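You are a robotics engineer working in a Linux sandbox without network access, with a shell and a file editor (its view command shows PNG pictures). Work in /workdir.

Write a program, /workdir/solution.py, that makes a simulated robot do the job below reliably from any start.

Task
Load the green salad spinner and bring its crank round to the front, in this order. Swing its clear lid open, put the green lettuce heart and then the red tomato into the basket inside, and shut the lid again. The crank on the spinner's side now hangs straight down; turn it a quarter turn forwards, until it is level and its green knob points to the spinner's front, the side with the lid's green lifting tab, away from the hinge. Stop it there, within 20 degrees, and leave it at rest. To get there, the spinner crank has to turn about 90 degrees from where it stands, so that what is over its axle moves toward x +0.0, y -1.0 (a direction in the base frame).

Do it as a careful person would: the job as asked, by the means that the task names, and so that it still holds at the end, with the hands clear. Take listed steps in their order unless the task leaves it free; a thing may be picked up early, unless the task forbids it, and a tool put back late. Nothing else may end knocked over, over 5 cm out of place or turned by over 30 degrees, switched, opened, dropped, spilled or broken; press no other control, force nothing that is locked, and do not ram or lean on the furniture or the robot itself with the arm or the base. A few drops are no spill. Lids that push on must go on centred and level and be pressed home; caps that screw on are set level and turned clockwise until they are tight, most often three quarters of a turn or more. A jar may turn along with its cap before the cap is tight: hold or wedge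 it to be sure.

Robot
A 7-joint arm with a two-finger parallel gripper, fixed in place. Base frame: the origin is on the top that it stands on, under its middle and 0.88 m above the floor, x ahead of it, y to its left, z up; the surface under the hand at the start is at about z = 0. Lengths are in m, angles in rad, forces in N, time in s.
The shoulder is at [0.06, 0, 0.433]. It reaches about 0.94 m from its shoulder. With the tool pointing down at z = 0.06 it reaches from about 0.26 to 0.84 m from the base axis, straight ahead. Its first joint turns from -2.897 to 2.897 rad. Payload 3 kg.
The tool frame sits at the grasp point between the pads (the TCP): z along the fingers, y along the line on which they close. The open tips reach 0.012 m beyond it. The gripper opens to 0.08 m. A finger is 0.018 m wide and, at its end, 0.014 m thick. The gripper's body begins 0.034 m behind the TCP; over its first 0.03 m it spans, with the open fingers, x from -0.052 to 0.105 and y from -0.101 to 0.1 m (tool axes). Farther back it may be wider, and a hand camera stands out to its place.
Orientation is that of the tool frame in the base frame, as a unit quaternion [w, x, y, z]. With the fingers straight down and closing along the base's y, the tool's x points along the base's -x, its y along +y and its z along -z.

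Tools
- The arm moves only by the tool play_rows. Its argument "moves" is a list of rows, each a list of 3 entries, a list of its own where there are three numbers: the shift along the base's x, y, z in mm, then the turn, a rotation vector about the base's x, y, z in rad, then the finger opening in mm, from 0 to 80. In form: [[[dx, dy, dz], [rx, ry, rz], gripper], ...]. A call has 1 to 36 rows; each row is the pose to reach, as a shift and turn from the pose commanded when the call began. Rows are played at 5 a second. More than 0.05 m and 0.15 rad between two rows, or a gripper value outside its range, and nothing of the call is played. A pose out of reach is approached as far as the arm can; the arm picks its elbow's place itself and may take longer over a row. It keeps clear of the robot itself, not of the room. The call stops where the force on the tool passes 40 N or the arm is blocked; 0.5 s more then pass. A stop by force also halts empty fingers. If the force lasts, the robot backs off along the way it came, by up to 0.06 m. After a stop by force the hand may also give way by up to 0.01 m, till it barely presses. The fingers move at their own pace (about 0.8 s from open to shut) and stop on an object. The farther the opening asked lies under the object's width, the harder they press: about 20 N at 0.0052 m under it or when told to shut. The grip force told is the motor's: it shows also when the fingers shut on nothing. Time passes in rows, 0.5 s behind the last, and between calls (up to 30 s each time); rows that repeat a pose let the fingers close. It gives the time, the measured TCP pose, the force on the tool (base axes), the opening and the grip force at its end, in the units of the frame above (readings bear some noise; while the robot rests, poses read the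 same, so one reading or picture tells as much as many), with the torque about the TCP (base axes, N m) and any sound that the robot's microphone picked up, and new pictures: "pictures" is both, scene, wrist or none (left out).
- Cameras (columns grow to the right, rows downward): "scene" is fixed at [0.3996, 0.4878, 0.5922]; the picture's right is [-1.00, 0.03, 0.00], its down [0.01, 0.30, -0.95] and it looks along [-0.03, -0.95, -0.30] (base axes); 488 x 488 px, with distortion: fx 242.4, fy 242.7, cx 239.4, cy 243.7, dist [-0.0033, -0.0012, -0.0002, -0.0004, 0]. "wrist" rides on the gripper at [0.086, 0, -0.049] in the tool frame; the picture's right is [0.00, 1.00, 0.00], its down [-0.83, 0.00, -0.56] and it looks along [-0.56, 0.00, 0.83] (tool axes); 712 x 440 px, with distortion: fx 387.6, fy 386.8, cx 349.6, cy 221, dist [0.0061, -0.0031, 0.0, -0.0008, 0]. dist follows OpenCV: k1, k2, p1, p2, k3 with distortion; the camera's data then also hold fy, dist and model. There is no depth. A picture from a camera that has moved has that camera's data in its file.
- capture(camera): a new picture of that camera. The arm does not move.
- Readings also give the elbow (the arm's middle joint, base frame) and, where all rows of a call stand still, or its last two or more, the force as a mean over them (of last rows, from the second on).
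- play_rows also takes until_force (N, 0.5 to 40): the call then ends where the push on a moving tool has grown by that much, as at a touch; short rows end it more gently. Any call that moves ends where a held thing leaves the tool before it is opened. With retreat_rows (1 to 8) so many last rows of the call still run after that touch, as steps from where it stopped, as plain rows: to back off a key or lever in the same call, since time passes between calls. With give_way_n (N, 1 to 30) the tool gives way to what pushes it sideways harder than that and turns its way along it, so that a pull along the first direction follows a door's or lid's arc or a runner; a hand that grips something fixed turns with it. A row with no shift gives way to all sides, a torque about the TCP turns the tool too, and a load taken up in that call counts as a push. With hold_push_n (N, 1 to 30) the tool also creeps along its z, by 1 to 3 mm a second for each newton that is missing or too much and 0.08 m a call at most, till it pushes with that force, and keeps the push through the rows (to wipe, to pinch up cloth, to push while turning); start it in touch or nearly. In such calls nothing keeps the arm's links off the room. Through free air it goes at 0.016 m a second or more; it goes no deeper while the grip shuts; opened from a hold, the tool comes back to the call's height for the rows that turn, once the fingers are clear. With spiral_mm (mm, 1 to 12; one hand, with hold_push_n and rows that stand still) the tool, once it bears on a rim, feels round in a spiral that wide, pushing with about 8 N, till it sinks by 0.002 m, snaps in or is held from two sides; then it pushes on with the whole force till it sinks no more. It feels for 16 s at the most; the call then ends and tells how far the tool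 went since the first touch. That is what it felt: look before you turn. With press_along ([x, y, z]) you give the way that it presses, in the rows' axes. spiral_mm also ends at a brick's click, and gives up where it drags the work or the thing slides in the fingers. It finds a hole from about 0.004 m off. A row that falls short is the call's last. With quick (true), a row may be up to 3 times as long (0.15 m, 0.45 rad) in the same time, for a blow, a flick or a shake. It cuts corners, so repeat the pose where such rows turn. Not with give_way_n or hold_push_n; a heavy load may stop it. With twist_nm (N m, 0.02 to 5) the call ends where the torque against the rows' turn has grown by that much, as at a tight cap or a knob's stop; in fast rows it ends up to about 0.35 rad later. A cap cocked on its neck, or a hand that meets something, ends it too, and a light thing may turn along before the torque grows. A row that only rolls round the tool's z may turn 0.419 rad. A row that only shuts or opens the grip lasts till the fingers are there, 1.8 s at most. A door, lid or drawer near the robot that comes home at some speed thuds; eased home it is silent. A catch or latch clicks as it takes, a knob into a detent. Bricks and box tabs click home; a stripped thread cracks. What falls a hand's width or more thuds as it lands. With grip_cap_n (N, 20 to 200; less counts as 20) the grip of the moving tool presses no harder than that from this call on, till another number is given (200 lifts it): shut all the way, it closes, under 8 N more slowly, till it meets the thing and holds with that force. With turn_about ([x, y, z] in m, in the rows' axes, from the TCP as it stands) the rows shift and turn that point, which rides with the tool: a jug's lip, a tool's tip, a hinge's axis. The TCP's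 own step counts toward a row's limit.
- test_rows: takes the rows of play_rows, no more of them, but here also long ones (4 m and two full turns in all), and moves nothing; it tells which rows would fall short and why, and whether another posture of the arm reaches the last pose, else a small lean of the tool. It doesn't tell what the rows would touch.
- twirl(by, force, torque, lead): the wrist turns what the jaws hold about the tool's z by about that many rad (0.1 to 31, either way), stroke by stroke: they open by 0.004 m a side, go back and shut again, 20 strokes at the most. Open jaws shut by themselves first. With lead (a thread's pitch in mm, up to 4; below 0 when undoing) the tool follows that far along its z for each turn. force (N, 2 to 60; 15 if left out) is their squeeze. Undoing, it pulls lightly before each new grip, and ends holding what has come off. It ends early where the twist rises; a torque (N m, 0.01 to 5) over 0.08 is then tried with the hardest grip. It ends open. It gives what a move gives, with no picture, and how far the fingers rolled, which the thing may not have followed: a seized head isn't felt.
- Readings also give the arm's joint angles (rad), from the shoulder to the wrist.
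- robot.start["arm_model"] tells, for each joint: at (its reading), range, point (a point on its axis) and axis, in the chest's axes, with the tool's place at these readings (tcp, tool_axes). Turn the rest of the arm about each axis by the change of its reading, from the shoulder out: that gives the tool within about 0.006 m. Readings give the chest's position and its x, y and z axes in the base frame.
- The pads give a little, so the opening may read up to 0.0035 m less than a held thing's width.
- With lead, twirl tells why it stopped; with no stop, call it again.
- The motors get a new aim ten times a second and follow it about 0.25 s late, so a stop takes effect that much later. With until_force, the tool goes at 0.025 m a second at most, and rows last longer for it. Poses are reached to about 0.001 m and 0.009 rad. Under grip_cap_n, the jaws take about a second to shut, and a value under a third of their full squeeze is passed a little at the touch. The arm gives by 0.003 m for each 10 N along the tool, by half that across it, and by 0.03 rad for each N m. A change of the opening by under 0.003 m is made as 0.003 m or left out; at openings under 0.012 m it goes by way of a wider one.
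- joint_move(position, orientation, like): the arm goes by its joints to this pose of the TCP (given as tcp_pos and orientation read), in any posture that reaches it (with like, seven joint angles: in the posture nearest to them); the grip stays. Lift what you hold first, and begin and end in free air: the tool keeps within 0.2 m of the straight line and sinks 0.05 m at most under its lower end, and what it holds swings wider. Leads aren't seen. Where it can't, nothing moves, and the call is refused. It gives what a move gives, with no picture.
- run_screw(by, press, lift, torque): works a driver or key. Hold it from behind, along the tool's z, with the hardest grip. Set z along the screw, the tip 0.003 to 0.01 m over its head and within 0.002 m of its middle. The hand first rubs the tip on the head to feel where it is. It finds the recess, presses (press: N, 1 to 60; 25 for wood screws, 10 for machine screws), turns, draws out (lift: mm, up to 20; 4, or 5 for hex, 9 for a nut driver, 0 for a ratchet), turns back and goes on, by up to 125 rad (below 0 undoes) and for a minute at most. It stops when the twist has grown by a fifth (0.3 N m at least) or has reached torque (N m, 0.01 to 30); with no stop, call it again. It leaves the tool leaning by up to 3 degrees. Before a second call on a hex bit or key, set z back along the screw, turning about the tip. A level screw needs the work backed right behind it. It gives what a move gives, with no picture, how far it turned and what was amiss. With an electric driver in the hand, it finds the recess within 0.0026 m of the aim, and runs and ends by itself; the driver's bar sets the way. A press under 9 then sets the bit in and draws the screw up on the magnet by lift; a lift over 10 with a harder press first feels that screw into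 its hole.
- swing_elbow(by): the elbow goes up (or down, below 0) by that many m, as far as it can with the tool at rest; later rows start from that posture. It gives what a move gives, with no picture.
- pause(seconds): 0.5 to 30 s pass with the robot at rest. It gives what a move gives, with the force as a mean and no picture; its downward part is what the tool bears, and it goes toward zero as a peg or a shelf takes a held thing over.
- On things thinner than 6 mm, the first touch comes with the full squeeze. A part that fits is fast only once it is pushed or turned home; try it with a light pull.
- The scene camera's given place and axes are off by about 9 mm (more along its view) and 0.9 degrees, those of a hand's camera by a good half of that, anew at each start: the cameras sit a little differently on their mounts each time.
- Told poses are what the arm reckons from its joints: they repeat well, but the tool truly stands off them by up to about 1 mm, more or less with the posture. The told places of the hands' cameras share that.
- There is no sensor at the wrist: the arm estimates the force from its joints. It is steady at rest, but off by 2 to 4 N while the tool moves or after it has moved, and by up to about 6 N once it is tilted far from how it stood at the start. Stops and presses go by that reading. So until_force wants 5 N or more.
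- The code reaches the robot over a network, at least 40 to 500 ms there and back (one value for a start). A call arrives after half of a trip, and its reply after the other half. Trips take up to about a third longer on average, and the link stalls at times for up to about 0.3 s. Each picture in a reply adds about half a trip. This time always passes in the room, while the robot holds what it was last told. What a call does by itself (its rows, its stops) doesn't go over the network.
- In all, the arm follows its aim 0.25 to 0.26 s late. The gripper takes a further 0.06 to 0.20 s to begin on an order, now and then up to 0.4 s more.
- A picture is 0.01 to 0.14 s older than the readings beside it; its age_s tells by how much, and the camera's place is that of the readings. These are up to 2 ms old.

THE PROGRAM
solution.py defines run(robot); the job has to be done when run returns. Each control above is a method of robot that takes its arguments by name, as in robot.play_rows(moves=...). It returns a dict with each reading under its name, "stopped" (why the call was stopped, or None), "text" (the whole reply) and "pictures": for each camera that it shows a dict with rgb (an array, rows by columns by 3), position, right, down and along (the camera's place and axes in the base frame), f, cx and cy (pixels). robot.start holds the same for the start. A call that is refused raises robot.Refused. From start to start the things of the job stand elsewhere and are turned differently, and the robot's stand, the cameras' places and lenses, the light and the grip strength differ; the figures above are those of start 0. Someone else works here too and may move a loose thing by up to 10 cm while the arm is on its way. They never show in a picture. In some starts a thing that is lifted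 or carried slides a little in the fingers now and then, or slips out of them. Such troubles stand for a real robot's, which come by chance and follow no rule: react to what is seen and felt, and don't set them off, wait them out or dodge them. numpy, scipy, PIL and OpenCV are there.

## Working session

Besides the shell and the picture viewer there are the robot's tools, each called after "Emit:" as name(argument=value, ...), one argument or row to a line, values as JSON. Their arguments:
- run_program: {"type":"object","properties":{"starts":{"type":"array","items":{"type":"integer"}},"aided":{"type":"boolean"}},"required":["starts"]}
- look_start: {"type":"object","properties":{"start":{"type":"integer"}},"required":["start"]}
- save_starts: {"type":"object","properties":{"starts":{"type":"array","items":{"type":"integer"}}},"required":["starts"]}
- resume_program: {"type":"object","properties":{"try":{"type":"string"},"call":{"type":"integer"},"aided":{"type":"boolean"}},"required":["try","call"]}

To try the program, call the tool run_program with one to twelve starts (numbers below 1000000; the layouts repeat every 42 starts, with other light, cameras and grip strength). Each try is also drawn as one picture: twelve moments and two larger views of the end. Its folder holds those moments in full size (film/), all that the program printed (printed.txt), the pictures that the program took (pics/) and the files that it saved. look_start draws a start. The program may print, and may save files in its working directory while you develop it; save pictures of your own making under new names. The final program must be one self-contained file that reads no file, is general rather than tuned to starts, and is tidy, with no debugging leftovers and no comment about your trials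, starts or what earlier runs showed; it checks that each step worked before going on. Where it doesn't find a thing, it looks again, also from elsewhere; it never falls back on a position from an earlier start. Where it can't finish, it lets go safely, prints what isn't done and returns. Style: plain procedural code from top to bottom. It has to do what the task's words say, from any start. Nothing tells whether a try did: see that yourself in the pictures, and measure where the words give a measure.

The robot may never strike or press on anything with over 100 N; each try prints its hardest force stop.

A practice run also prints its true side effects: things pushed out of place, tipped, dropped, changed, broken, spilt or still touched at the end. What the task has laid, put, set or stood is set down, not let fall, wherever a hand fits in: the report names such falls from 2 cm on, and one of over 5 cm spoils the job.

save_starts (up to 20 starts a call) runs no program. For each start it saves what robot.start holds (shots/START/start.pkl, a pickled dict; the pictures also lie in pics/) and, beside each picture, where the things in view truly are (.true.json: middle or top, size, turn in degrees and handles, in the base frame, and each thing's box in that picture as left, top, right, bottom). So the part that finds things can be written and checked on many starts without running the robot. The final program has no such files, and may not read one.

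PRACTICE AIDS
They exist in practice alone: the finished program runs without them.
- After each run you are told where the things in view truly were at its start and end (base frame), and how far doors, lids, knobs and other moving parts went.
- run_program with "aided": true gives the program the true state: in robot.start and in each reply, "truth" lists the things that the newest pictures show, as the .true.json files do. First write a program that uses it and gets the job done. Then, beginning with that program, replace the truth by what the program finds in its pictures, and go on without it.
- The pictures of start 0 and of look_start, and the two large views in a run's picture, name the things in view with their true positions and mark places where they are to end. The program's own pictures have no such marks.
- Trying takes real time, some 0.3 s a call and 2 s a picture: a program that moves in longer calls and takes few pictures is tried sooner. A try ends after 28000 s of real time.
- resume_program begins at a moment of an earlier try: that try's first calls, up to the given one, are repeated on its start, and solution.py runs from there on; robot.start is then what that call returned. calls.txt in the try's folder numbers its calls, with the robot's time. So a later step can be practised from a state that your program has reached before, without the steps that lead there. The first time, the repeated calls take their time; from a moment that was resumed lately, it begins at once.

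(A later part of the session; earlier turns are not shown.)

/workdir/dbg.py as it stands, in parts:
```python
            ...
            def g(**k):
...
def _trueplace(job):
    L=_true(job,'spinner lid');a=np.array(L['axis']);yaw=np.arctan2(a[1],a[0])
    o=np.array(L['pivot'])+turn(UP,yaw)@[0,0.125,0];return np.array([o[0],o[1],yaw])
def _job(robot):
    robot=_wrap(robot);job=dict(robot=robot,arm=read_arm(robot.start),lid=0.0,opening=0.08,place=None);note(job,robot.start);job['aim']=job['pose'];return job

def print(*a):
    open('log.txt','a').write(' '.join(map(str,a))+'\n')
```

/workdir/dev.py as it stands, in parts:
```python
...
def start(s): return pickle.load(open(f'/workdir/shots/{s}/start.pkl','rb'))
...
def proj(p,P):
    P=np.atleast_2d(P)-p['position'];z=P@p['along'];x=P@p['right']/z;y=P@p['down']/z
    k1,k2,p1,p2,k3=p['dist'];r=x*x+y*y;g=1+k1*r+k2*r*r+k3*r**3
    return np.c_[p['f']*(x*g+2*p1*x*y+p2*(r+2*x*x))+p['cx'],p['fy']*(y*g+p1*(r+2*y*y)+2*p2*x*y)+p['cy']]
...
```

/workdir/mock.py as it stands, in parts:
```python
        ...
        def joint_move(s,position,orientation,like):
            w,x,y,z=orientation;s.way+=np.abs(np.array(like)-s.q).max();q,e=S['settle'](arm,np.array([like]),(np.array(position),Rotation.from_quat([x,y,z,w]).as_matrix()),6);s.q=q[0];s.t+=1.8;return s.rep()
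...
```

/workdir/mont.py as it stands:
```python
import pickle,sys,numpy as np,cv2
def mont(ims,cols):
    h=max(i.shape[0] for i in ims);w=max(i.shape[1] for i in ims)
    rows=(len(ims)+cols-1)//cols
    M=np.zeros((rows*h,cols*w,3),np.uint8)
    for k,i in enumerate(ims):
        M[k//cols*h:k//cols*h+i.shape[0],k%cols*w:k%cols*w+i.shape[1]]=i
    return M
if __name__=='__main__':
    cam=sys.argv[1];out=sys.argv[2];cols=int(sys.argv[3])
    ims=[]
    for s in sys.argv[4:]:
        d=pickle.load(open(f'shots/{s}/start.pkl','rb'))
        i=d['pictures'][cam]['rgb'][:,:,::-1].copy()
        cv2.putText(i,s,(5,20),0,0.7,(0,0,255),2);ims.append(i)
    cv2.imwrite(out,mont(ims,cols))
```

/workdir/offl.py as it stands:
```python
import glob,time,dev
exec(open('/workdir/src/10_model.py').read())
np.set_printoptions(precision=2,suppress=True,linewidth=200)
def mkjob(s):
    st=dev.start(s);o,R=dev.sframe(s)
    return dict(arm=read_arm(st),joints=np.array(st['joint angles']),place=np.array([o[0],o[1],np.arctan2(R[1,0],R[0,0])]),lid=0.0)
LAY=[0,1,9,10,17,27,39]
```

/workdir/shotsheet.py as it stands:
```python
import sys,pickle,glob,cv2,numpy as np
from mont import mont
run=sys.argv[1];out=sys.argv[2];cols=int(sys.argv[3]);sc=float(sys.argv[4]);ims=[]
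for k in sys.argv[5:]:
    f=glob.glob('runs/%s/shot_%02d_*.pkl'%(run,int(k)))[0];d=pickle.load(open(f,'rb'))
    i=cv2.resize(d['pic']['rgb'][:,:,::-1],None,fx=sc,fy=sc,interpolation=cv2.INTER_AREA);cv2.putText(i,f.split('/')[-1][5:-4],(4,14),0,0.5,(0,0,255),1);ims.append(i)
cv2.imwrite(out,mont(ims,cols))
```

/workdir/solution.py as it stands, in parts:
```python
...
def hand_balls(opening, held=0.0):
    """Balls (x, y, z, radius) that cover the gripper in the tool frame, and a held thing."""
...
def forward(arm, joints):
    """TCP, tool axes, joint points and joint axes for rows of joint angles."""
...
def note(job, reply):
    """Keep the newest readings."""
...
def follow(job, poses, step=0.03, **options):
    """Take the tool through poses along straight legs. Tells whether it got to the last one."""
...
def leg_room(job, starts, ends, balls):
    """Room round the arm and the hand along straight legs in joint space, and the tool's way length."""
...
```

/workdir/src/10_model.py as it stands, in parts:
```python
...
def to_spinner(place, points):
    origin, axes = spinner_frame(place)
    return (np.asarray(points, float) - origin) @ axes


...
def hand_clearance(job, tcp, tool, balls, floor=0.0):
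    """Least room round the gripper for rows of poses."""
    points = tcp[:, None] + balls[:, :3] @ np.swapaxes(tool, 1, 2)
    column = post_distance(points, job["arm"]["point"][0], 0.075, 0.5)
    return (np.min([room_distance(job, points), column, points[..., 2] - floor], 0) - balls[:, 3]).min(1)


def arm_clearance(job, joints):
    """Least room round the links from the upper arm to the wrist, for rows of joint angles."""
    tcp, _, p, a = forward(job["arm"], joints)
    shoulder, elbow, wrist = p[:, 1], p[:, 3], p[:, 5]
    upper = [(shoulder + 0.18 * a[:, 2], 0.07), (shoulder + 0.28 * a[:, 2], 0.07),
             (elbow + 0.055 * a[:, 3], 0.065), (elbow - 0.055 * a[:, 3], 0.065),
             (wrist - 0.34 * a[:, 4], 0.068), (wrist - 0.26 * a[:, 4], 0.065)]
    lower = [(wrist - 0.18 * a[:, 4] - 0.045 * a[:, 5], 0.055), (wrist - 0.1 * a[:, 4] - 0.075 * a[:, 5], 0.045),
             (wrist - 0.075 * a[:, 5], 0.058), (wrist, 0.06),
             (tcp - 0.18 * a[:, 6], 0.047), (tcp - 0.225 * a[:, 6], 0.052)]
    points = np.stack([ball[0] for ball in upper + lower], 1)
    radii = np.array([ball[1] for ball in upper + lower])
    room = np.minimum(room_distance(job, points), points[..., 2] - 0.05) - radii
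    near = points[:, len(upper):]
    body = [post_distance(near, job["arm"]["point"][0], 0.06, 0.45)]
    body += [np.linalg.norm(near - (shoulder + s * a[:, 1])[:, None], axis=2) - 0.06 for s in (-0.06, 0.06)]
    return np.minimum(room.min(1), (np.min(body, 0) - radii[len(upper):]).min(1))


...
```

```bash
cd /workdir && python3 mock.py /workdir/solution.py 0 10 && head -12 /tmp/mock/0/log.txt | cut -c1-200; echo; sed -n 1,20p /tmp/mock/10/log.txt | cut -c1-200; echo;  sed -n 1,14p runs/016_start10/log.txt | cut -c1-200
```

```text
0 cpu 15 sim 244 way 34.0 short 0 ['OPEN True', 'PUT True', 'PUT True', 'SHUT True', 'TURN True']
10 cpu 18 sim 258 way 38.0 short 0 ['OPEN True', 'PUT True', 'PUT True', 'SHUT True', 'TURN True']
#1 play_ t 1.2 p [-0.0718, -0.3248, 0.6604] q [-1.81, -0.6, -0.09, 2.05, -0.05, 1.69, -1.89] F [0, 0, 0] gap 0.08 0   
#3 joint t 3.0 p [0.1443, -0.1449, 0.8899] q [-1.77, -1.05, 0.12, 1.73, 0.26, 1.85, -0.44] F [0, 0, 0] gap 0.08 0 dlike 0.00  
#4 joint t 4.8 p [0.1789, -0.3321, 0.682] q [-1.36, -0.71, 0.14, 2.12, -0.06, 1.52, -0.08] F [0, 0, 0] gap 0.08 0 dlike 0.00  
#5 joint t 6.6 p [0.2808, -0.3159, 0.4087] q [-0.95, -0.37, 0.16, 2.52, -0.38, 1.2, 0.27] F [0, 0, 0] gap 0.08 0 dlike 0.00  
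view True
#7 joint t 8.4 p [0.2475, -0.3474, 0.3579] q [-1.26, -0.27, 0.06, 2.56, 0.4, 1.05, 0.59] F [0, 0, 0] gap 0.08 0 dlike 0.00  
#8 joint t 10.2 p [0.139, -0.4435, 0.3507] q [-1.58, -0.18, -0.05, 2.6, 1.18, 0.91, 0.91] F [0, 0, 0] gap 0.08 0 dlike 0.00  
view True
#10 joint t 12.0 p [0.2432, -0.4071, 0.3027] q [-1.26, 0.03, -0.05, 2.4, 0.59, 1.04, 0.51] F [0, 0, 0] gap 0.08 0 dlike 0.00  
#11 joint t 13.8 p [0.2988, -0.3857, 0.2615] q [-0.95, 0.24, -0.06, 2.19, -0.01, 1.18, 0.11] F [0, 0, 0] gap 0.08 0 dlike 0.00  
view True
#14 joint t 15.6 p [0.274, -0.3517, 0.2315] q [-0.43, 0.16, -0.36, 2.5, -0.79, 0.96, 0.02] F [0, 0, 0] gap 0.08 0 dlike 0.00  

#1 play_ t 1.2 p [0.3141, -0.1145, 0.6126] q [-0.19, -0.87, -0.14, 2.33, -0.1, 1.67, -0.29] F [0, 0, 0] gap 0.08 0   
#3 joint t 3.0 p [0.3267, -0.1555, 0.4158] q [0.33, -1.06, -0.79, 2.74, -0.62, 1.35, 0.13] F [0, 0, 0] gap 0.08 0 dlike 0.00  
view True
#5 joint t 4.8 p [0.3418, -0.168, 0.4298] q [0.05, -0.73, -0.66, 2.62, -0.11, 1.28, 0.2] F [0, 0, 0] gap 0.08 0 dlike 0.00  
#6 joint t 6.6 p [0.3899, -0.2078, 0.4217] q [-0.23, -0.4, -0.53, 2.49, 0.39, 1.21, 0.26] F [0, 0, 0] gap 0.08 0 dlike 0.00  
#7 joint t 8.4 p [0.4223, -0.2477, 0.3515] q [-0.93, -0.11, 0.04, 2.5, 0.95, 1.14, 1.01] F [0, 0, 0] gap 0.08 0 dlike 0.00  
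view True
#9 joint t 10.2 p [0.401, -0.1592, 0.2915] q [-0.6, -0.08, 0.01, 2.53, 0.4, 1.09, 0.41] F [0, 0, 0] gap 0.08 0 dlike 0.00  
#10 joint t 12.0 p [0.3905, -0.1195, 0.2619] q [-0.27, -0.04, -0.03, 2.57, -0.15, 1.05, -0.19] F [0, 0, 0] gap 0.08 0 dlike 0.00  
view True
#13 joint t 13.8 p [0.361, -0.1864, 0.3293] q [0.06, -0.38, -0.5, 2.68, -0.53, 1.06, -1.03] F [0, 0, 0] gap 0.08 0 dlike 0.00  
#14 joint t 15.6 p [0.3407, -0.1967, 0.3147] q [0.39, -0.71, -0.97, 2.79, -0.92, 1.08, -1.86] F [0, 0, 0] gap 0.08 0 dlike 0.00  
#15 joint t 17.4 p [0.343, -0.12, 0.236] q [0.72, -1.05, -1.44, 2.9, -1.31, 1.09, -2.69] F [0, 0, 0] gap 0.08 0 dlike 0.00  
LID [ 0.48   -0.12    1.5708] -0.0
#17 play_ t 18.2 p [0.343, -0.12, 0.236] q [0.72, -1.05, -1.44, 2.9, -1.31, 1.09, -2.69] F [0, 0, 0] gap 0.08 0   
#18 play_ t 21.8 p [0.343, -0.12, 0.166] q [0.92, -0.99, -1.77, 2.85, -1.57, 0.96, -2.58] F [0, 0, 0] gap 0.08 0   
#19 play_ t 22.8 p [0.343, -0.12, 0.166] q [0.92, -0.99, -1.77, 2.85, -1.57, 0.96, -2.58] F [0, 0, 0] gap 0.06 9   
#20 play_ t 29.8 p [0.3842, -0.12, 0.306] q [0.81, -1.07, -1.24, 2.76, -1.09, 1.22, -2.71] F [0, 0, 0] gap 0.06 9   
#21 play_ t 30.8 p [0.3842, -0.12, 0.306] q [0.81, -1.07, -1.24, 2.76, -1.09, 1.22, -2.71] F [0, 0, 0] gap 0.08 0   
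#22 play_ t 32.0 p [0.3842, -0.12, 0.376] q [0.78, -1.13, -1.04, 2.69, -0.92, 1.38, -2.75] F [0, 0, 0] gap 0.08 0   

#1 play_ t 1.2 p [0.3139, -0.1148, 0.6113] q [-0.19, -0.87, -0.14, 2.34, -0.1, 1.67, -0.29] F [0.5, 0.6, -0.1] gap 0.0801 0.1   
#3 joint t 3.2 p [0.3271, -0.1557, 0.4159] q [0.33, -1.06, -0.79, 2.74, -0.61, 1.34, 0.13] F [0.5, 0.3, 0.5] gap 0.0801 0.1 dlike 0.01  
view True
#5 joint t 6.2 p [0.3425, -0.1683, 0.4293] q [0.04, -0.73, -0.66, 2.61, -0.1, 1.28, 0.2] F [0.1, -0.4, -0.1] gap 0.0801 0.1 dlike 0.01  
#6 joint t 7.7 p [0.3901, -0.2079, 0.4209] q [-0.24, -0.4, -0.53, 2.49, 0.39, 1.21, 0.26] F [-0.9, 0.6, 0.3] gap 0.0801 0.1 dlike 0.01  
#7 joint t 9.6 p [0.4223, -0.2479, 0.3518] q [-0.89, -0.11, 0.0, 2.49, 0.95, 1.14, 1.02] F [-0.6, 1.0, 0.3] gap 0.0801 0.1 dlike 0.04  
view True
#9 joint t 11.4 p [0.4007, -0.1596, 0.291] q [-0.72, -0.08, 0.13, 2.53, 0.41, 1.1, 0.4] F [-0.5, -0.3, -1.9] gap 0.0801 0.1 dlike 0.14  
#10 joint t 13.0 p [0.3905, -0.1198, 0.2619] q [-0.55, -0.04, 0.26, 2.57, -0.13, 1.05, -0.21] F [0.8, -1.1, -0.9] gap 0.0801 0.2 dlike 0.28  
view True
#13 joint t 15.4 p [0.359, -0.1962, 0.3422] q [-0.13, -0.38, -0.3, 2.68, -0.52, 1.06, -1.04] F [1.7, 0.6, -0.2] gap 0.0801 0.0 dlike 0.01  
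#14 joint t 17.4 p [0.3384, -0.2092, 0.3323] q [0.27, -0.69, -0.85, 2.79, -0.9, 1.06, -1.88] F [1.9, -0.2, 0.1] gap 0.0801 0.0 dlike 0.03  
#15 joint_move REFUSED it found no way there; nothing moved
OPEN False
```

```bash
cd /workdir && cat > exp5.py <<'E'

def run(robot):
    import pickle
    job=_job(robot);robot=job['robot'];job['place']=job['kitchen']=_trueplace(job)
    p,R=job['pose'];follow(job,[(p+[0,0.08,0],R)])
    rng=np.random.default_rng(1);rec=[];low,high=job['arm']['range'].T;balls=hand_balls(0.08)
    def go(g):
        tcp,tool,_,_=forward(job['arm'],g[None]);x,y,z,w=Rotation.from_matrix(tool[0]).as_quat();q0=job['joints']
        try:
            r=robot.joint_move(position=tcp[0].tolist(),orientation=[w,x,y,z],like=g.tolist());note(job,r);rec.append((q0,g,job['joints'],r['stopped']));return r['stopped']
        except robot.Refused as e:rec.append((q0,g,None,str(e)))
    go(np.array([-1.77,-1.05,0.12,1.73,0.26,1.85,-0.44]))
    for k in range(500):
        centre=np.array([0.2,-0.3,-0.5*np.sin(k/17),2.6+0.4*np.sin(k/9),2*np.sin(k/13),1.0,-0.8])
        G=job['joints']+np.clip(0.25*(centre-job['joints'])+rng.normal(0,0.4,(30,7)),-0.7,0.7)
        G=np.clip(G,low+0.06,high-0.06)
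        room=leg_room(job,job['joints'][None],G,balls)[0]
        ok=(room[:,3:].min(1)>0.025)
        if ok.any() and go(G[ok][0]):break
    pickle.dump(rec,open('rec.pkl','wb'))
E
cat src/10*.py src/20*.py dbg.py exp5.py > solution.py
```

```text
(no output)
```

Emit:
run_program(
  starts=[0],
  aided=true,
)

```text
start 0: the program ran to its end; ended at 14 s after 9 calls; force stops 0; side effects: none; picture: runs/017_start0/film.png
truly, at the start (base frame, m): spinner lid middle [0.28, -0.477, 0.168], turned to -0.0 degrees (shut 0.0, open 100.0); lettuce heart middle [0.183, -0.18, 0.024], turned -175.0 degrees; tomato middle [0.544, -0.093, 0.024], turned 118.0 degrees; spinner crank middle [0.08, -0.48, 0.042], turned to 90.0 degrees (shut 0.0, open 360.0); vanilla bottle middle [-0.113, -0.516, 0.735], turned 175.0 degrees; pumpkin can middle [-0.007, -0.535, 0.735], turned -175.0 degrees; sprinkles jar middle [-0.197, -0.516, 0.73], turned -180.0 degrees; pumpkin can middle [0.109, -0.534, 0.735], turned -176.0 degrees; cocoa can middle [0.23, -0.535, 0.74], turned -179.0 degrees; pumpkin middle [-0.064, -0.545, 1.033], turned -177.0 degrees; baking powder can middle [0.339, -0.529, 0.725], turned 177.0 degrees
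truly, at the end (base frame, m): spinner lid middle [0.28, -0.477, 0.168], turned to -0.0 degrees (shut 0.0, open 100.0); lettuce heart middle [0.183, -0.18, 0.024], turned -175.0 degrees; tomato middle [0.544, -0.093, 0.024], turned 118.0 degrees; spinner crank middle [0.08, -0.48, 0.042], turned to 90.0 degrees (shut 0.0, open 360.0); cocoa can middle [0.23, -0.535, 0.74], turned -179.0 degrees; baking powder can middle [0.339, -0.529, 0.725], turned 177.0 degrees; pumpkin can middle [0.109, -0.534, 0.735], turned -176.0 degrees; citrus press lever middle [0.56, -0.508, 0.367], turned to -74.9 degrees (shut -75.0, open 6.0); spinner basket middle [0.28, -0.48, 0.085], turned to 450.0 degrees (shut 0.0, open 360.0); pumpkin can middle [-0.007, -0.535, 0.735], turned -175.0 degrees; salad spinner middle [0.254, -0.49, 0.085], turned 180.0 degrees; waffle mix box middle [0.48, -0.52, 0.78], turned 179.0 degrees
truly, parts that move: spinner lid turns from 0 (shut) to 100 (open) degrees: -0 at the start, -0 to -0 on the way, -0 at the end; spinner crank turns from 0 (shut) to 360 (open) degrees: 90 at the start, 90 to 90 on the way, 90 at the end; spinner basket turns from 0 (shut) to 360 (open) degrees: 450 at the start, 450 to 450 on the way, 450 at the end; baking bench third drawer slides from 0 (shut) to 360 (open) mm: 0 at the start, 0 to 0 on the way, 0 at the end; coffee mill drawer slides from 0 (shut) to 85 (open) mm: 0 at the start, 0 to 0 on the way, 0 at the end; coffee mill crank turns from 0 (shut) to 360 (open) degrees: 0.7 at the start, 0.7 to 0.7 on the way, 0.7 at the end; citrus press lever turns from -75 (shut) to 6 (open) degrees: -74.9 at the start, -74.9 to -74.9 on the way, -74.9 at the end
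```

```bash
cd /workdir && cut -c1-250 runs/017_start0/log.txt && python3 -c "
import pickle,numpy as np
np.set_printoptions(precision=2,suppress=True,linewidth=200)
for r in pickle.load(open('runs/017_start0/rec.pkl','rb')):print(r)"
```

```text
#1 play_ t 1.2 p [-0.0719, -0.3246, 0.6598] q [-1.81, -0.6, -0.1, 2.05, -0.05, 1.69, -1.89] F [-0.3, -1.2, 0.0] gap 0.0799 0.2   
#2 joint_move REFUSED it found no way there; nothing moved
#3 joint t 3.2 p [-0.0915, -0.1851, 0.4032] q [-1.88, -0.39, -0.33, 2.54, -0.09, 1.78, -1.2] F [-1.1, -1.2, 2.7] gap 0.0799 0.1 dlike 0.01  
#4 joint t 5.1 p [-0.0395, -0.364, 0.5886] q [-1.6, -0.83, -0.24, 2.49, 0.02, 1.08, -0.48] F [0.6, -1.1, -0.6] gap 0.0799 0.1 dlike 0.04  
#5 joint t 7.0 p [0.1901, -0.2292, 0.236] q [-1.37, -0.26, 0.3, 2.89, 0.22, 0.88, -0.52] F [-1.8, 0.7, -0.3] gap 0.0799 0.0 dlike 0.06  
#6 joint t 8.4 p [0.2074, -0.0894, 0.1761] q [-1.23, -0.0, 0.36, 2.98, 0.52, 0.92, -0.14] F [-0.9, 0.1, 0.8] gap 0.0799 0.0 dlike 0.11  
#7 joint t 10.4 p [0.121, -0.2925, 0.2741] q [-1.45, -0.08, -0.37, 2.74, 0.81, 1.29, 0.2] F [0.9, 1.1, 0.8] gap 0.0799 0.1 dlike 0.03  
#8 joint t 12.2 p [0.0663, -0.3435, 0.2592] q [-1.03, -0.18, -0.88, 2.81, 1.06, 0.9, -0.26] F [0.7, -1.9, -0.3] gap 0.0799 0.0 dlike 0.01  
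#9 joint t 14.2 p [0.2372, -0.4692, 0.4468] q [-0.47, -0.25, -1.03, 2.41, 1.19, 1.1, -0.44] F [0.6, -1.7, -0.4] gap 0.0799 0.1 dlike 0.04 the arm was blocked (forearm on something outside); the commanded pose is now th {'the forearm leant on somethin
(array([-1.81, -0.6 , -0.1 ,  2.05, -0.05,  1.69, -1.89]), array([-1.77, -1.05,  0.12,  1.73,  0.26,  1.85, -0.44]), None, 'it found no way there; nothing moved')
(array([-1.81, -0.6 , -0.1 ,  2.05, -0.05,  1.69, -1.89]), array([-1.88, -0.39, -0.33,  2.54, -0.09,  1.78, -1.19]), array([-1.88, -0.39, -0.33,  2.54, -0.09,  1.78, -1.2 ]), None)
(array([-1.88, -0.39, -0.33,  2.54, -0.09,  1.78, -1.2 ]), array([-1.64, -0.82, -0.22,  2.49,  0.05,  1.08, -0.5 ]), array([-1.6 , -0.83, -0.24,  2.49,  0.02,  1.08, -0.47]), None)
(array([-1.6 , -0.83, -0.24,  2.49,  0.02,  1.08, -0.47]), array([-1.42, -0.26,  0.35,  2.89,  0.24,  0.89, -0.53]), array([-1.37, -0.26,  0.29,  2.89,  0.22,  0.88, -0.52]), None)
(array([-1.37, -0.26,  0.29,  2.89,  0.22,  0.88, -0.52]), array([-1.12, -0.  ,  0.25,  2.98,  0.51,  0.92, -0.14]), array([-1.23, -0.01,  0.36,  2.98,  0.52,  0.92, -0.14]), None)
(array([-1.23, -0.01,  0.36,  2.98,  0.52,  0.92, -0.14]), array([-1.48, -0.08, -0.34,  2.73,  0.81,  1.29,  0.19]), array([-1.45, -0.08, -0.37,  2.73,  0.81,  1.29,  0.2 ]), None)
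(array([-1.45, -0.08, -0.37,  2.73,  0.81,  1.29,  0.2 ]), array([-1.04, -0.19, -0.88,  2.81,  1.05,  0.9 , -0.25]), array([-1.03, -0.18, -0.88,  2.81,  1.06,  0.9 , -0.26]), None)
(array([-1.03, -0.18, -0.88,  2.81,  1.06,  0.9 , -0.26]), array([-0.42, -0.26, -1.04,  2.38,  1.21,  1.11, -0.46]), array([-0.47, -0.25, -1.03,  2.41,  1.19,  1.1 , -0.44]), 'the arm was blocked (forearm on something outside); the commanded pose is now the measured one')
```

```bash
cd /workdir && ls runs/017_start0/film | head -20; cat runs/017_start0/printed.txt | head; python3 - <<'E'
from offl import *
job=mkjob(0);job['kitchen']=job['place']
np.set_printoptions(precision=3)
for q in ([-0.47,-0.25,-1.03,2.41,1.19,1.1,-0.44],[-0.42,-0.26,-1.04,2.38,1.21,1.11,-0.46]):
    q=np.array([q]);tcp,tool,p,a=forward(job['arm'],q)
    print('tcp',to_spinner(job['place'],tcp),'wrist',to_spinner(job['place'],p[:,5]),'elbow',to_spinner(job['place'],p[:,3]),'a4',a[:,4],'a5',a[:,5],'a6',a[:,6],arm_clearance(job,q))
E
```

```text
00_0s.png
01_0s.png
02_5s.png
03_5s.png
04_5s.png
05_5s.png
06_10s.png
07_10s.png
08_10s.png
09_10s.png
10_14s.png
11_14s.png
tcp [[-0.045  0.011  0.446]] wrist [[-0.216  0.093  0.567]] elbow [[-0.285  0.434  0.75 ]] a4 [[ 0.202 -0.745 -0.636]] a5 [[ 0.264 -0.584  0.768]] a6 [[ 0.932 -0.05  -0.359]] [0.044]
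tcp [[-0.026  0.009  0.465]] wrist [[-0.204  0.088  0.578]] elbow [[-0.287  0.432  0.749]] a4 [[ 0.235 -0.757 -0.61 ]] a5 [[ 0.254 -0.557  0.79 ]] a6 [[ 0.945 -0.031 -0.326]] [0.032]
```

View /workdir/runs/017_start0/film.png

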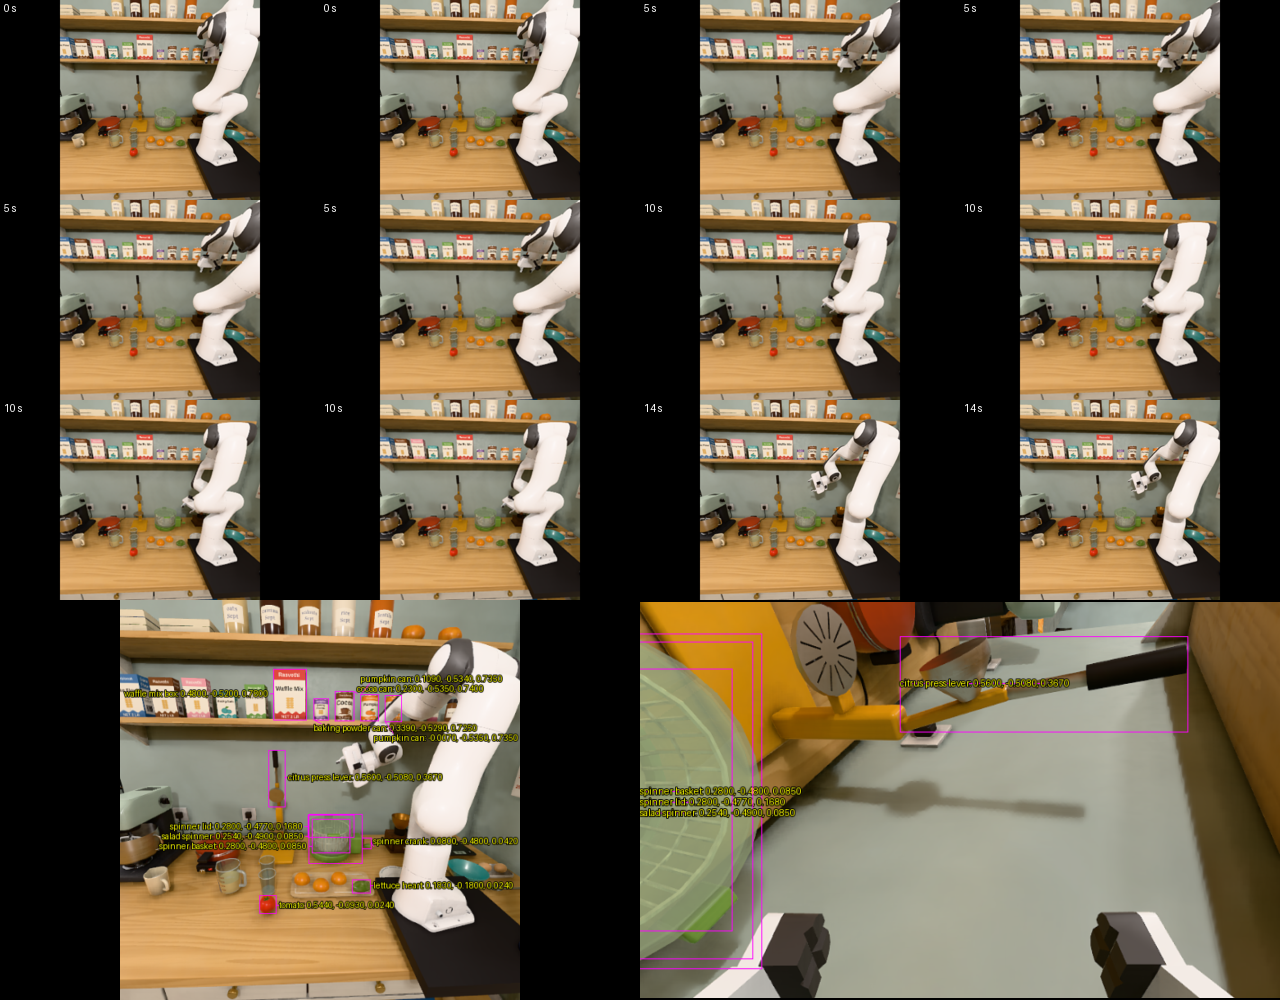

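```bash
cd /workdir && python3 - <<'E'
from offl import *
from dev import *
import cv2
def balls(job,q,sg):
    tcp,_,p,a=forward(job['arm'],np.array([q]));wrist=p[:,5]
    return [(wrist - 0.18 * a[:, 4] + sg*0.045 * a[:, 5], 0.055), (wrist - 0.1 * a[:, 4] + sg*0.075 * a[:, 5], 0.045),(wrist + sg*0.075 * a[:, 5], 0.058)],[(wrist,0.06),(wrist-0.26*a[:,4],0.065)]
def draw(im,cam,job,q):
    im=cv2.resize(im,None,fx=2,fy=2,interpolation=cv2.INTER_CUBIC)
    for sg,col in((-1,(0,0,255)),(1,(0,200,0))):
        b,c=balls(job,q,sg)
        for P,r,cc in [(x,y,col) for x,y in b]+[(x,y,(255,0,0)) for x,y in c]:
            uv=proj(cam,P)[0]*2+0.5;z=(P[0]-cam['position'])@cam['along'];cv2.circle(im,tuple(map(int,uv)),int(2*cam['f']*r/z),cc,1,cv2.LINE_AA)
    return im
ims=[]
job=mkjob(0);cam=start(0)['pictures']['scene'];im=cv2.imread('runs/017_start0/film/11_14s.png');print(im.shape)
ims.append(draw(im,cam,job,[-0.47,-0.25,-1.03,2.41,1.19,1.1,-0.44])[:520,400:950])
for s,(x,y) in((5,(450,0)),(13,(300,0)),(8,(450,0)),(17,(50,0)),(44,(250,0))):
    job=mkjob(s);cam=start(s)['pictures']['scene'];ims.append(draw(cam['rgb'][:,:,::-1].copy(),cam,job,job['joints'])[y:y+520,x:x+550])
cv2.imwrite('my/a.png',mont(ims,3))
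E
```

```text
(400, 640, 3)
```

View /workdir/my/a.png

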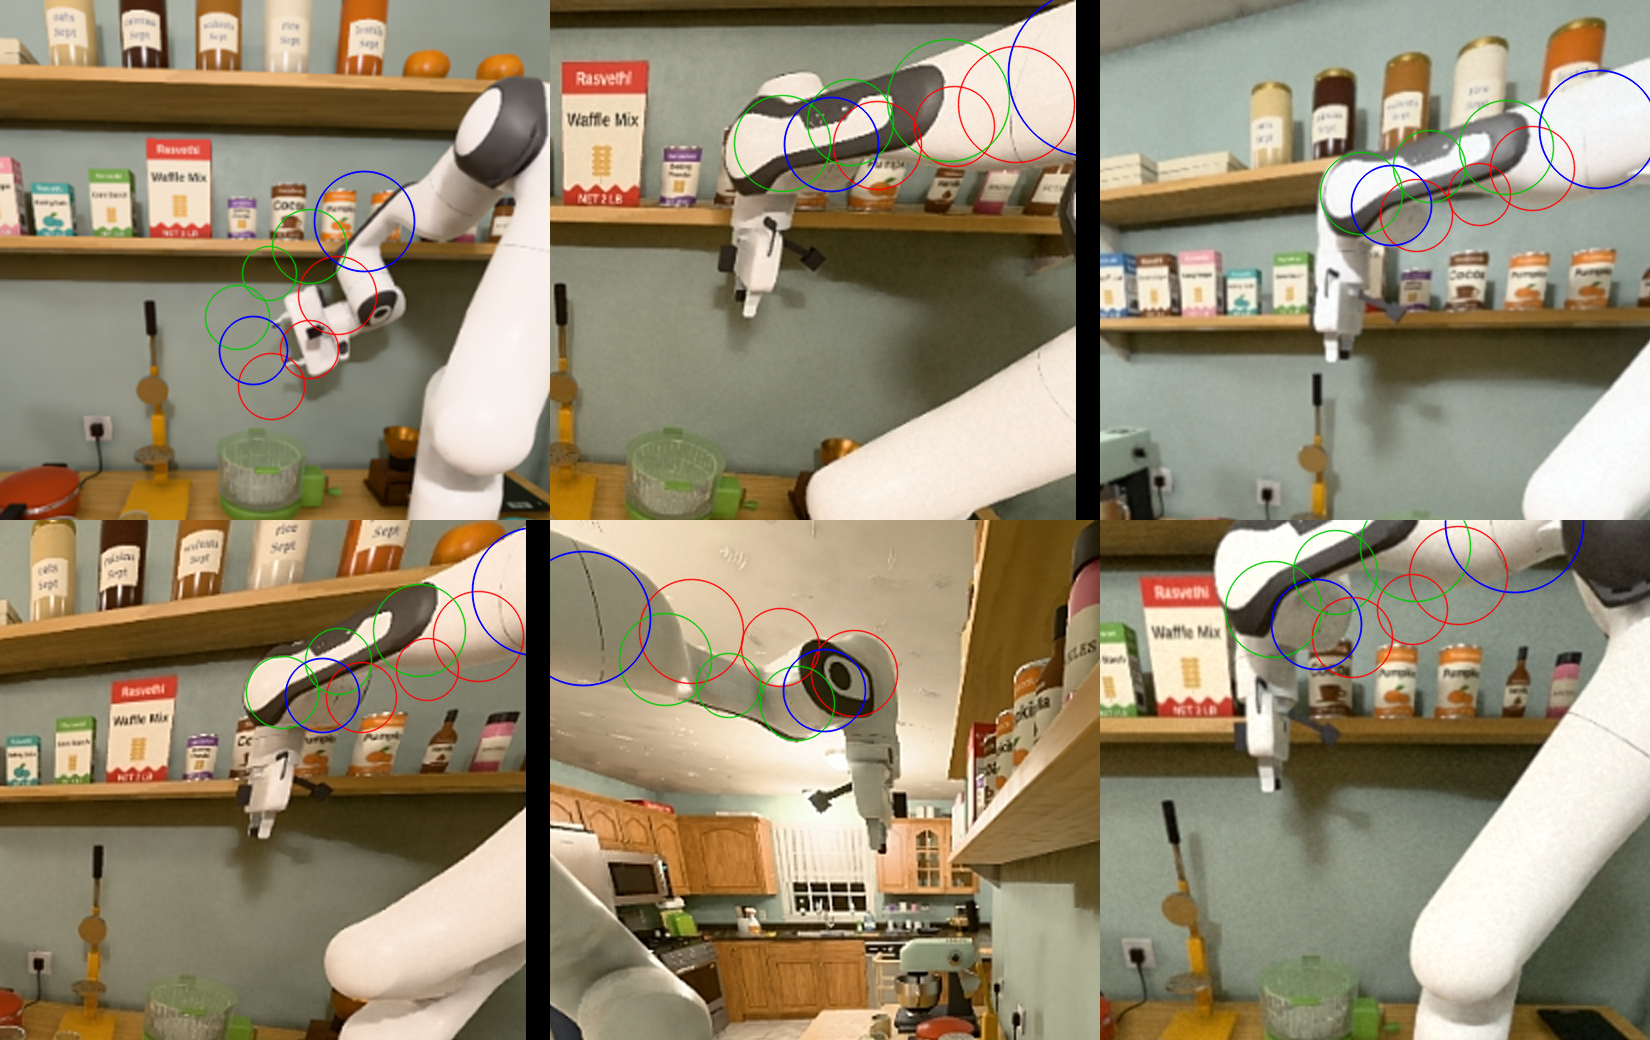

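```bash
cd /workdir && python3 - <<'E'
s=open('src/10_model.py').read()
old=s[s.index("    lower = [(wrist - 0.18"):s.index("    points = np.stack([ball[0]")]
new='''    lower = [(wrist - 0.18 * a[:, 4] + 0.05 * a[:, 5], 0.055), (wrist - 0.1 * a[:, 4] + 0.08 * a[:, 5], 0.047),
             (wrist + 0.075 * a[:, 5], 0.058), (wrist, 0.06),
             (tcp - 0.18 * a[:, 6], 0.047), (tcp - 0.24 * a[:, 6], 0.055)]
'''
s=s.replace(old,new);open('src/10_model.py','w').write(s)
E
sed -i 's/ok=(room\[:,3:\].min(1)>0.025)/tcp,tool,P,_=forward(job["arm"],G);ok=(room[:,3:].min(1)>0.02)\&(P[:,5,1]>-0.25)\&(tcp[:,1]>-0.3)/; s/centre=np.array(\[0.2,/centre=np.array([0.3,/' exp5.py
sed -i 's/    go(np.array(\[-1.77.*$/    go(np.array([-1.4,-0.7,0,2.3,0,1.6,-1.2]));go(np.array([-0.8,-0.6,0,2.3,0,1.6,-0.8]))/' exp5.py
cat src/10*.py src/20*.py dbg.py exp5.py > solution.py; tail -16 solution.py
```

```text
    p,R=job['pose'];follow(job,[(p+[0,0.08,0],R)])
    rng=np.random.default_rng(1);rec=[];low,high=job['arm']['range'].T;balls=hand_balls(0.08)
    def go(g):
        tcp,tool,_,_=forward(job['arm'],g[None]);x,y,z,w=Rotation.from_matrix(tool[0]).as_quat();q0=job['joints']
        try:
            r=robot.joint_move(position=tcp[0].tolist(),orientation=[w,x,y,z],like=g.tolist());note(job,r);rec.append((q0,g,job['joints'],r['stopped']));return r['stopped']
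        except robot.Refused as e:rec.append((q0,g,None,str(e)))
    go(np.array([-1.4,-0.7,0,2.3,0,1.6,-1.2]));go(np.array([-0.8,-0.6,0,2.3,0,1.6,-0.8]))
    for k in range(500):
        centre=np.array([0.3,-0.3,-0.5*np.sin(k/17),2.6+0.4*np.sin(k/9),2*np.sin(k/13),1.0,-0.8])
        G=job['joints']+np.clip(0.25*(centre-job['joints'])+rng.normal(0,0.4,(30,7)),-0.7,0.7)
        G=np.clip(G,low+0.06,high-0.06)
        room=leg_room(job,job['joints'][None],G,balls)[0]
        tcp,tool,P,_=forward(job["arm"],G);ok=(room[:,3:].min(1)>0.02)&(P[:,5,1]>-0.25)&(tcp[:,1]>-0.3)
        if ok.any() and go(G[ok][0]):break
    pickle.dump(rec,open('rec.pkl','wb'))
```

Emit:
run_program(
  starts=[0],
  aided=true,
)

```text
start 0: the program ran to its end; ended at 404 s after 182 calls; force stops 0; side effects: none; picture: runs/018_start0/film.png
truly, at the start (base frame, m): spinner lid middle [0.28, -0.477, 0.168], turned to -0.0 degrees (shut 0.0, open 100.0); lettuce heart middle [0.183, -0.18, 0.024], turned -175.0 degrees; tomato middle [0.544, -0.093, 0.024], turned 118.0 degrees; spinner crank middle [0.08, -0.48, 0.042], turned to 90.0 degrees (shut 0.0, open 360.0); vanilla bottle middle [-0.113, -0.516, 0.735], turned 175.0 degrees; pumpkin can middle [-0.007, -0.535, 0.735], turned -175.0 degrees; sprinkles jar middle [-0.197, -0.516, 0.73], turned -180.0 degrees; pumpkin can middle [0.109, -0.534, 0.735], turned -176.0 degrees; cocoa can middle [0.23, -0.535, 0.74], turned -179.0 degrees; pumpkin middle [-0.064, -0.545, 1.033], turned -177.0 degrees; baking powder can middle [0.339, -0.529, 0.725], turned 177.0 degrees
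truly, at the end (base frame, m): spinner lid middle [0.28, -0.477, 0.168], turned to -0.0 degrees (shut 0.0, open 100.0); lettuce heart middle [0.183, -0.18, 0.024], turned -175.0 degrees; tomato middle [0.544, -0.093, 0.024], turned 118.0 degrees; spinner crank middle [0.08, -0.48, 0.042], turned to 90.0 degrees (shut 0.0, open 360.0)
truly, parts that move: spinner lid turns from 0 (shut) to 100 (open) degrees: -0 at the start, -0 to -0 on the way, -0 at the end; spinner crank turns from 0 (shut) to 360 (open) degrees: 90 at the start, 90 to 90 on the way, 90 at the end; citrus press lever turns from -75 (shut) to 6 (open) degrees: -74.9 at the start, -74.9 to -74.9 on the way, -74.9 at the end; baking bench third drawer slides from 0 (shut) to 360 (open) mm: 0 at the start, 0 to 0 on the way, 0 at the end; baking bench second drawer slides from 0 (shut) to 360 (open) mm: 0 at the start, 0 to 0 on the way, 0 at the end; spinner basket turns from 0 (shut) to 360 (open) degrees: 450 at the start, 450 to 450 on the way, 450 at the end; waffle iron lid turns from 0 (shut) to 98 (open) degrees: -0 at the start, -0 to -0 on the way, -0 at the end; waffle iron dial turns from 0 (shut) to 60 (open) degrees: 0 at the start, 0 to 0 on the way, 0 at the end
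```

```bash
cd /workdir && tail -3 runs/018_start0/log.txt | cut -c1-300; python3 - <<'E'
from offl import *
import pickle
job=mkjob(0);job['kitchen']=job['place']
R=pickle.load(open('runs/018_start0/rec.pkl','rb'));print(len(R),sum(r[2] is None for r in R))
for q0,g,q,m in R:
    tcp,tool,p,a=forward(job['arm'],np.array([q0,g]))
    if q is None or m or np.abs(q-g).max()>0.3:print('REF' if q is None else 'ok ',q0,g,q if q is not None else '',tcp[0],tcp[1],arm_clearance(job,g[None]).round(3),hand_clearance(job,tcp[1:],tool[1:],hand_balls(0.08)).round(3),(m or '')[:30])
E
```

```text
#180 joint t 400.1 p [0.1529, 0.0539, 1.224] q [2.12, -0.87, 0.09, 1.48, -1.97, 1.31, -0.23] F [0.7, -0.8, 0.1] gap 0.0799 0.1 dlike 1.66  
#181 joint t 402.1 p [-0.0234, 0.1151, 1.0467] q [2.57, -1.05, 0.21, 1.85, -1.2, 1.39, -0.81] F [-1.0, -1.0, 1.4] gap 0.0799 0.0 dlike 0.10  
#182 joint t 404.3 p [-0.0293, 0.0553, 0.7156] q [2.31, -1.07, 0.52, 2.24, -0.62, 2.29, -0.48] F [-0.8, -0.7, 1.6] gap 0.0799 0.1 dlike 0.44  
181 1
REF [ 0.62 -0.16 -0.87  1.67  0.8   2.34 -1.21] [ 0.94 -0.61 -1.06  1.99  1.3   1.93 -0.51]  [0.43 0.03 0.71] [0.43 0.02 0.81] [0.16] [0.3] it found no way there; nothing
ok  [ 0.33 -0.63 -0.15  2.06 -2.3   2.1  -0.39] [ 0.04 -0.38  0.25  2.34 -2.6   2.73  0.04] [-0.74 -0.61  0.88  2.27 -2.02  2.44  0.39] [ 0.3  -0.17  1.  ] [0.32 0.03 0.88] [0.07] [0.31] 
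ok  [ 0.67 -0.34 -0.11  1.5  -0.14  0.85 -0.49] [ 0.58 -0.91 -0.01  1.56 -0.31  0.42 -0.64] [ 2.12 -0.87  0.09  1.49 -1.97  1.31 -0.23] [0.52 0.25 0.98] [0.15 0.05 1.22] [0.08] [0.15] 
ok  [ 2.57 -1.05  0.21  1.85 -1.2   1.39 -0.81] [ 1.87 -1.34  0.6   2.29 -0.5   2.05 -0.85] [ 2.31 -1.07  0.53  2.24 -0.62  2.29 -0.48] [-0.02  0.12  1.05] [-0.03  0.06  0.72] [0.07] [0.03] 
```

```bash
cd /workdir && python3 - <<'E'
from offl import *
import re
job=mkjob(10);job['kitchen']=job['place'];job['lid']=None
print(arm_clearance(job,np.array([[.72,-1.05,-1.44,2.9,-1.31,1.09,-2.69],[0.27,-0.69,-0.85,2.79,-0.9,1.06,-1.88]])).round(3))
for s in(0,1,10,17):
    job=mkjob(s);job['kitchen']=job['place'];job['lid']=None
    Q=[];D=[]
    for l in open(f'runs/016_start{s}/log.txt'):
        m=re.search(r' q (\[.*?\])',l)
        if m:
            Q.append(eval(m.group(1)));d=re.search(r'dlike (\S+)',l);D.append(float(d.group(1)) if d else 0)
    Q=np.array(Q);D=np.array(D);c=arm_clearance(job,Q);i=np.argsort(c)[:2];print(s,c[i].round(3),Q[i].tolist(),np.sort(D)[-6:],Q[np.argsort(D)[-2:]].tolist())
E
cat src/*.py dbg.py exp3.py > solution.py; python3 mock.py /workdir/solution.py 0 1 9 10 17 27 39; grep -m1 -B1 LID /tmp/mock/10/log.txt
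```

```text
[0.   0.07]
0 [0.03 0.03] [[-1.24, 0.7, 0.11, 2.28, 0.16, -0.18, 1.29], [-1.24, 0.7, 0.11, 2.28, 0.16, -0.18, 1.29]] [0.12 0.15 0.24 0.27 0.49 0.51] [[-1.36, 0.01, -0.17, 2.71, 0.52, 0.29, -1.41], [-1.14, -0.0, -0.58, 2.67, -1.39, 0.16, -0.89]]
1 [0.02 0.03] [[-1.42, -0.32, 0.1, 2.59, 0.36, 1.08, 0.51], [-1.45, 0.62, -0.07, 2.62, -0.11, 0.42, -0.04]] [0.18 0.23 0.26 0.33 0.36 0.46] [[-1.13, -0.04, 0.13, 2.7, -1.54, 0.71, -0.16], [-0.87, 0.0, -0.54, 2.38, 0.56, 0.96, 0.55]]
10 [-0.03 -0.01] [[-0.19, -0.87, -0.14, 2.34, -0.1, 1.67, -0.29], [-0.88, 0.33, 0.06, 1.9, 0.29, 1.25, -0.46]] [0.05 0.07 0.08 0.1  0.14 0.28] [[-0.72, -0.08, 0.13, 2.53, 0.41, 1.1, 0.4], [-0.55, -0.04, 0.26, 2.57, -0.13, 1.05, -0.21]]
17 [0.03 0.03] [[0.57, -0.07, -0.61, 2.63, 0.95, 0.68, -1.22], [0.62, 0.66, -0.06, 2.36, -0.07, -0.23, 1.7]] [0.18 0.18 0.18 0.23 0.28 0.37] [[0.77, -0.0, 0.26, 2.49, 0.98, 0.62, 0.96], [0.57, -0.03, -0.37, 2.59, -0.43, 0.73, -0.77]]
0 cpu 20 sim 264 way 39.9 short 0 ['OPEN True', 'PUT True', 'PUT True', 'SHUT True', 'TURN True']
1 cpu 19 sim 263 way 43.2 short 0 ['OPEN True', 'PUT True', 'PUT True', 'SHUT True', 'TURN True']
9 cpu 14 sim 248 way 36.7 short 0 ['OPEN True', 'PUT True', 'PUT True', 'SHUT True', 'TURN True']
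10 cpu 13 sim 132 way 19.7 short 0 ['OPEN False', 'PUT True', 'PUT True', 'SHUT True', 'TURN True']
17 cpu 15 sim 252 way 35.1 short 0 ['OPEN True', 'PUT True', 'PUT True', 'SHUT True', 'TURN True']
27 cpu 23 sim 269 way 42.0 short 0 ['OPEN True', 'PUT True', 'PUT True', 'SHUT True', 'TURN True']
39 cpu 23 sim 267 way 42.7 short 0 ['OPEN True', 'PUT True', 'PUT True', 'SHUT True', 'TURN True']
```

```bash
cd /workdir && python3 - <<'E'
from dev import *
ims=[]
for s in (0,1,10,19,22,36,17,27,39,33,20,41):
    p=start(s)['pictures']['scene'];im=p['rgb'][:,:,::-1].copy()
    def line(a,b,c):
        P=np.linspace(a,b,30);ok=(P-p['position'])@p['along']>0.05;uv=proj(p,P[ok]);uv=uv[(abs(uv)<2000).all(1)]
        if len(uv)>1:cv2.polylines(im,[np.int32(uv*16)],False,c,1,cv2.LINE_AA,4)
    line((-0.17,0.16,0.1),(-0.17,0.16,1.2),(0,0,255))
    C=[(-0.195,-0.133,0.1),(0.156,-0.133,0.1),(0.156,0.222,0.1),(-0.195,0.222,0.1)]
    for i in range(4):line(C[i],C[i-1],(0,255,0))
    im=cv2.resize(im,(400,400),interpolation=cv2.INTER_AREA);cv2.putText(im,str(s),(4,18),0,0.7,(0,0,255),2);ims.append(im)
cv2.imwrite('my/a.png',mont(ims,4))
E
```

```text
(no output)
```

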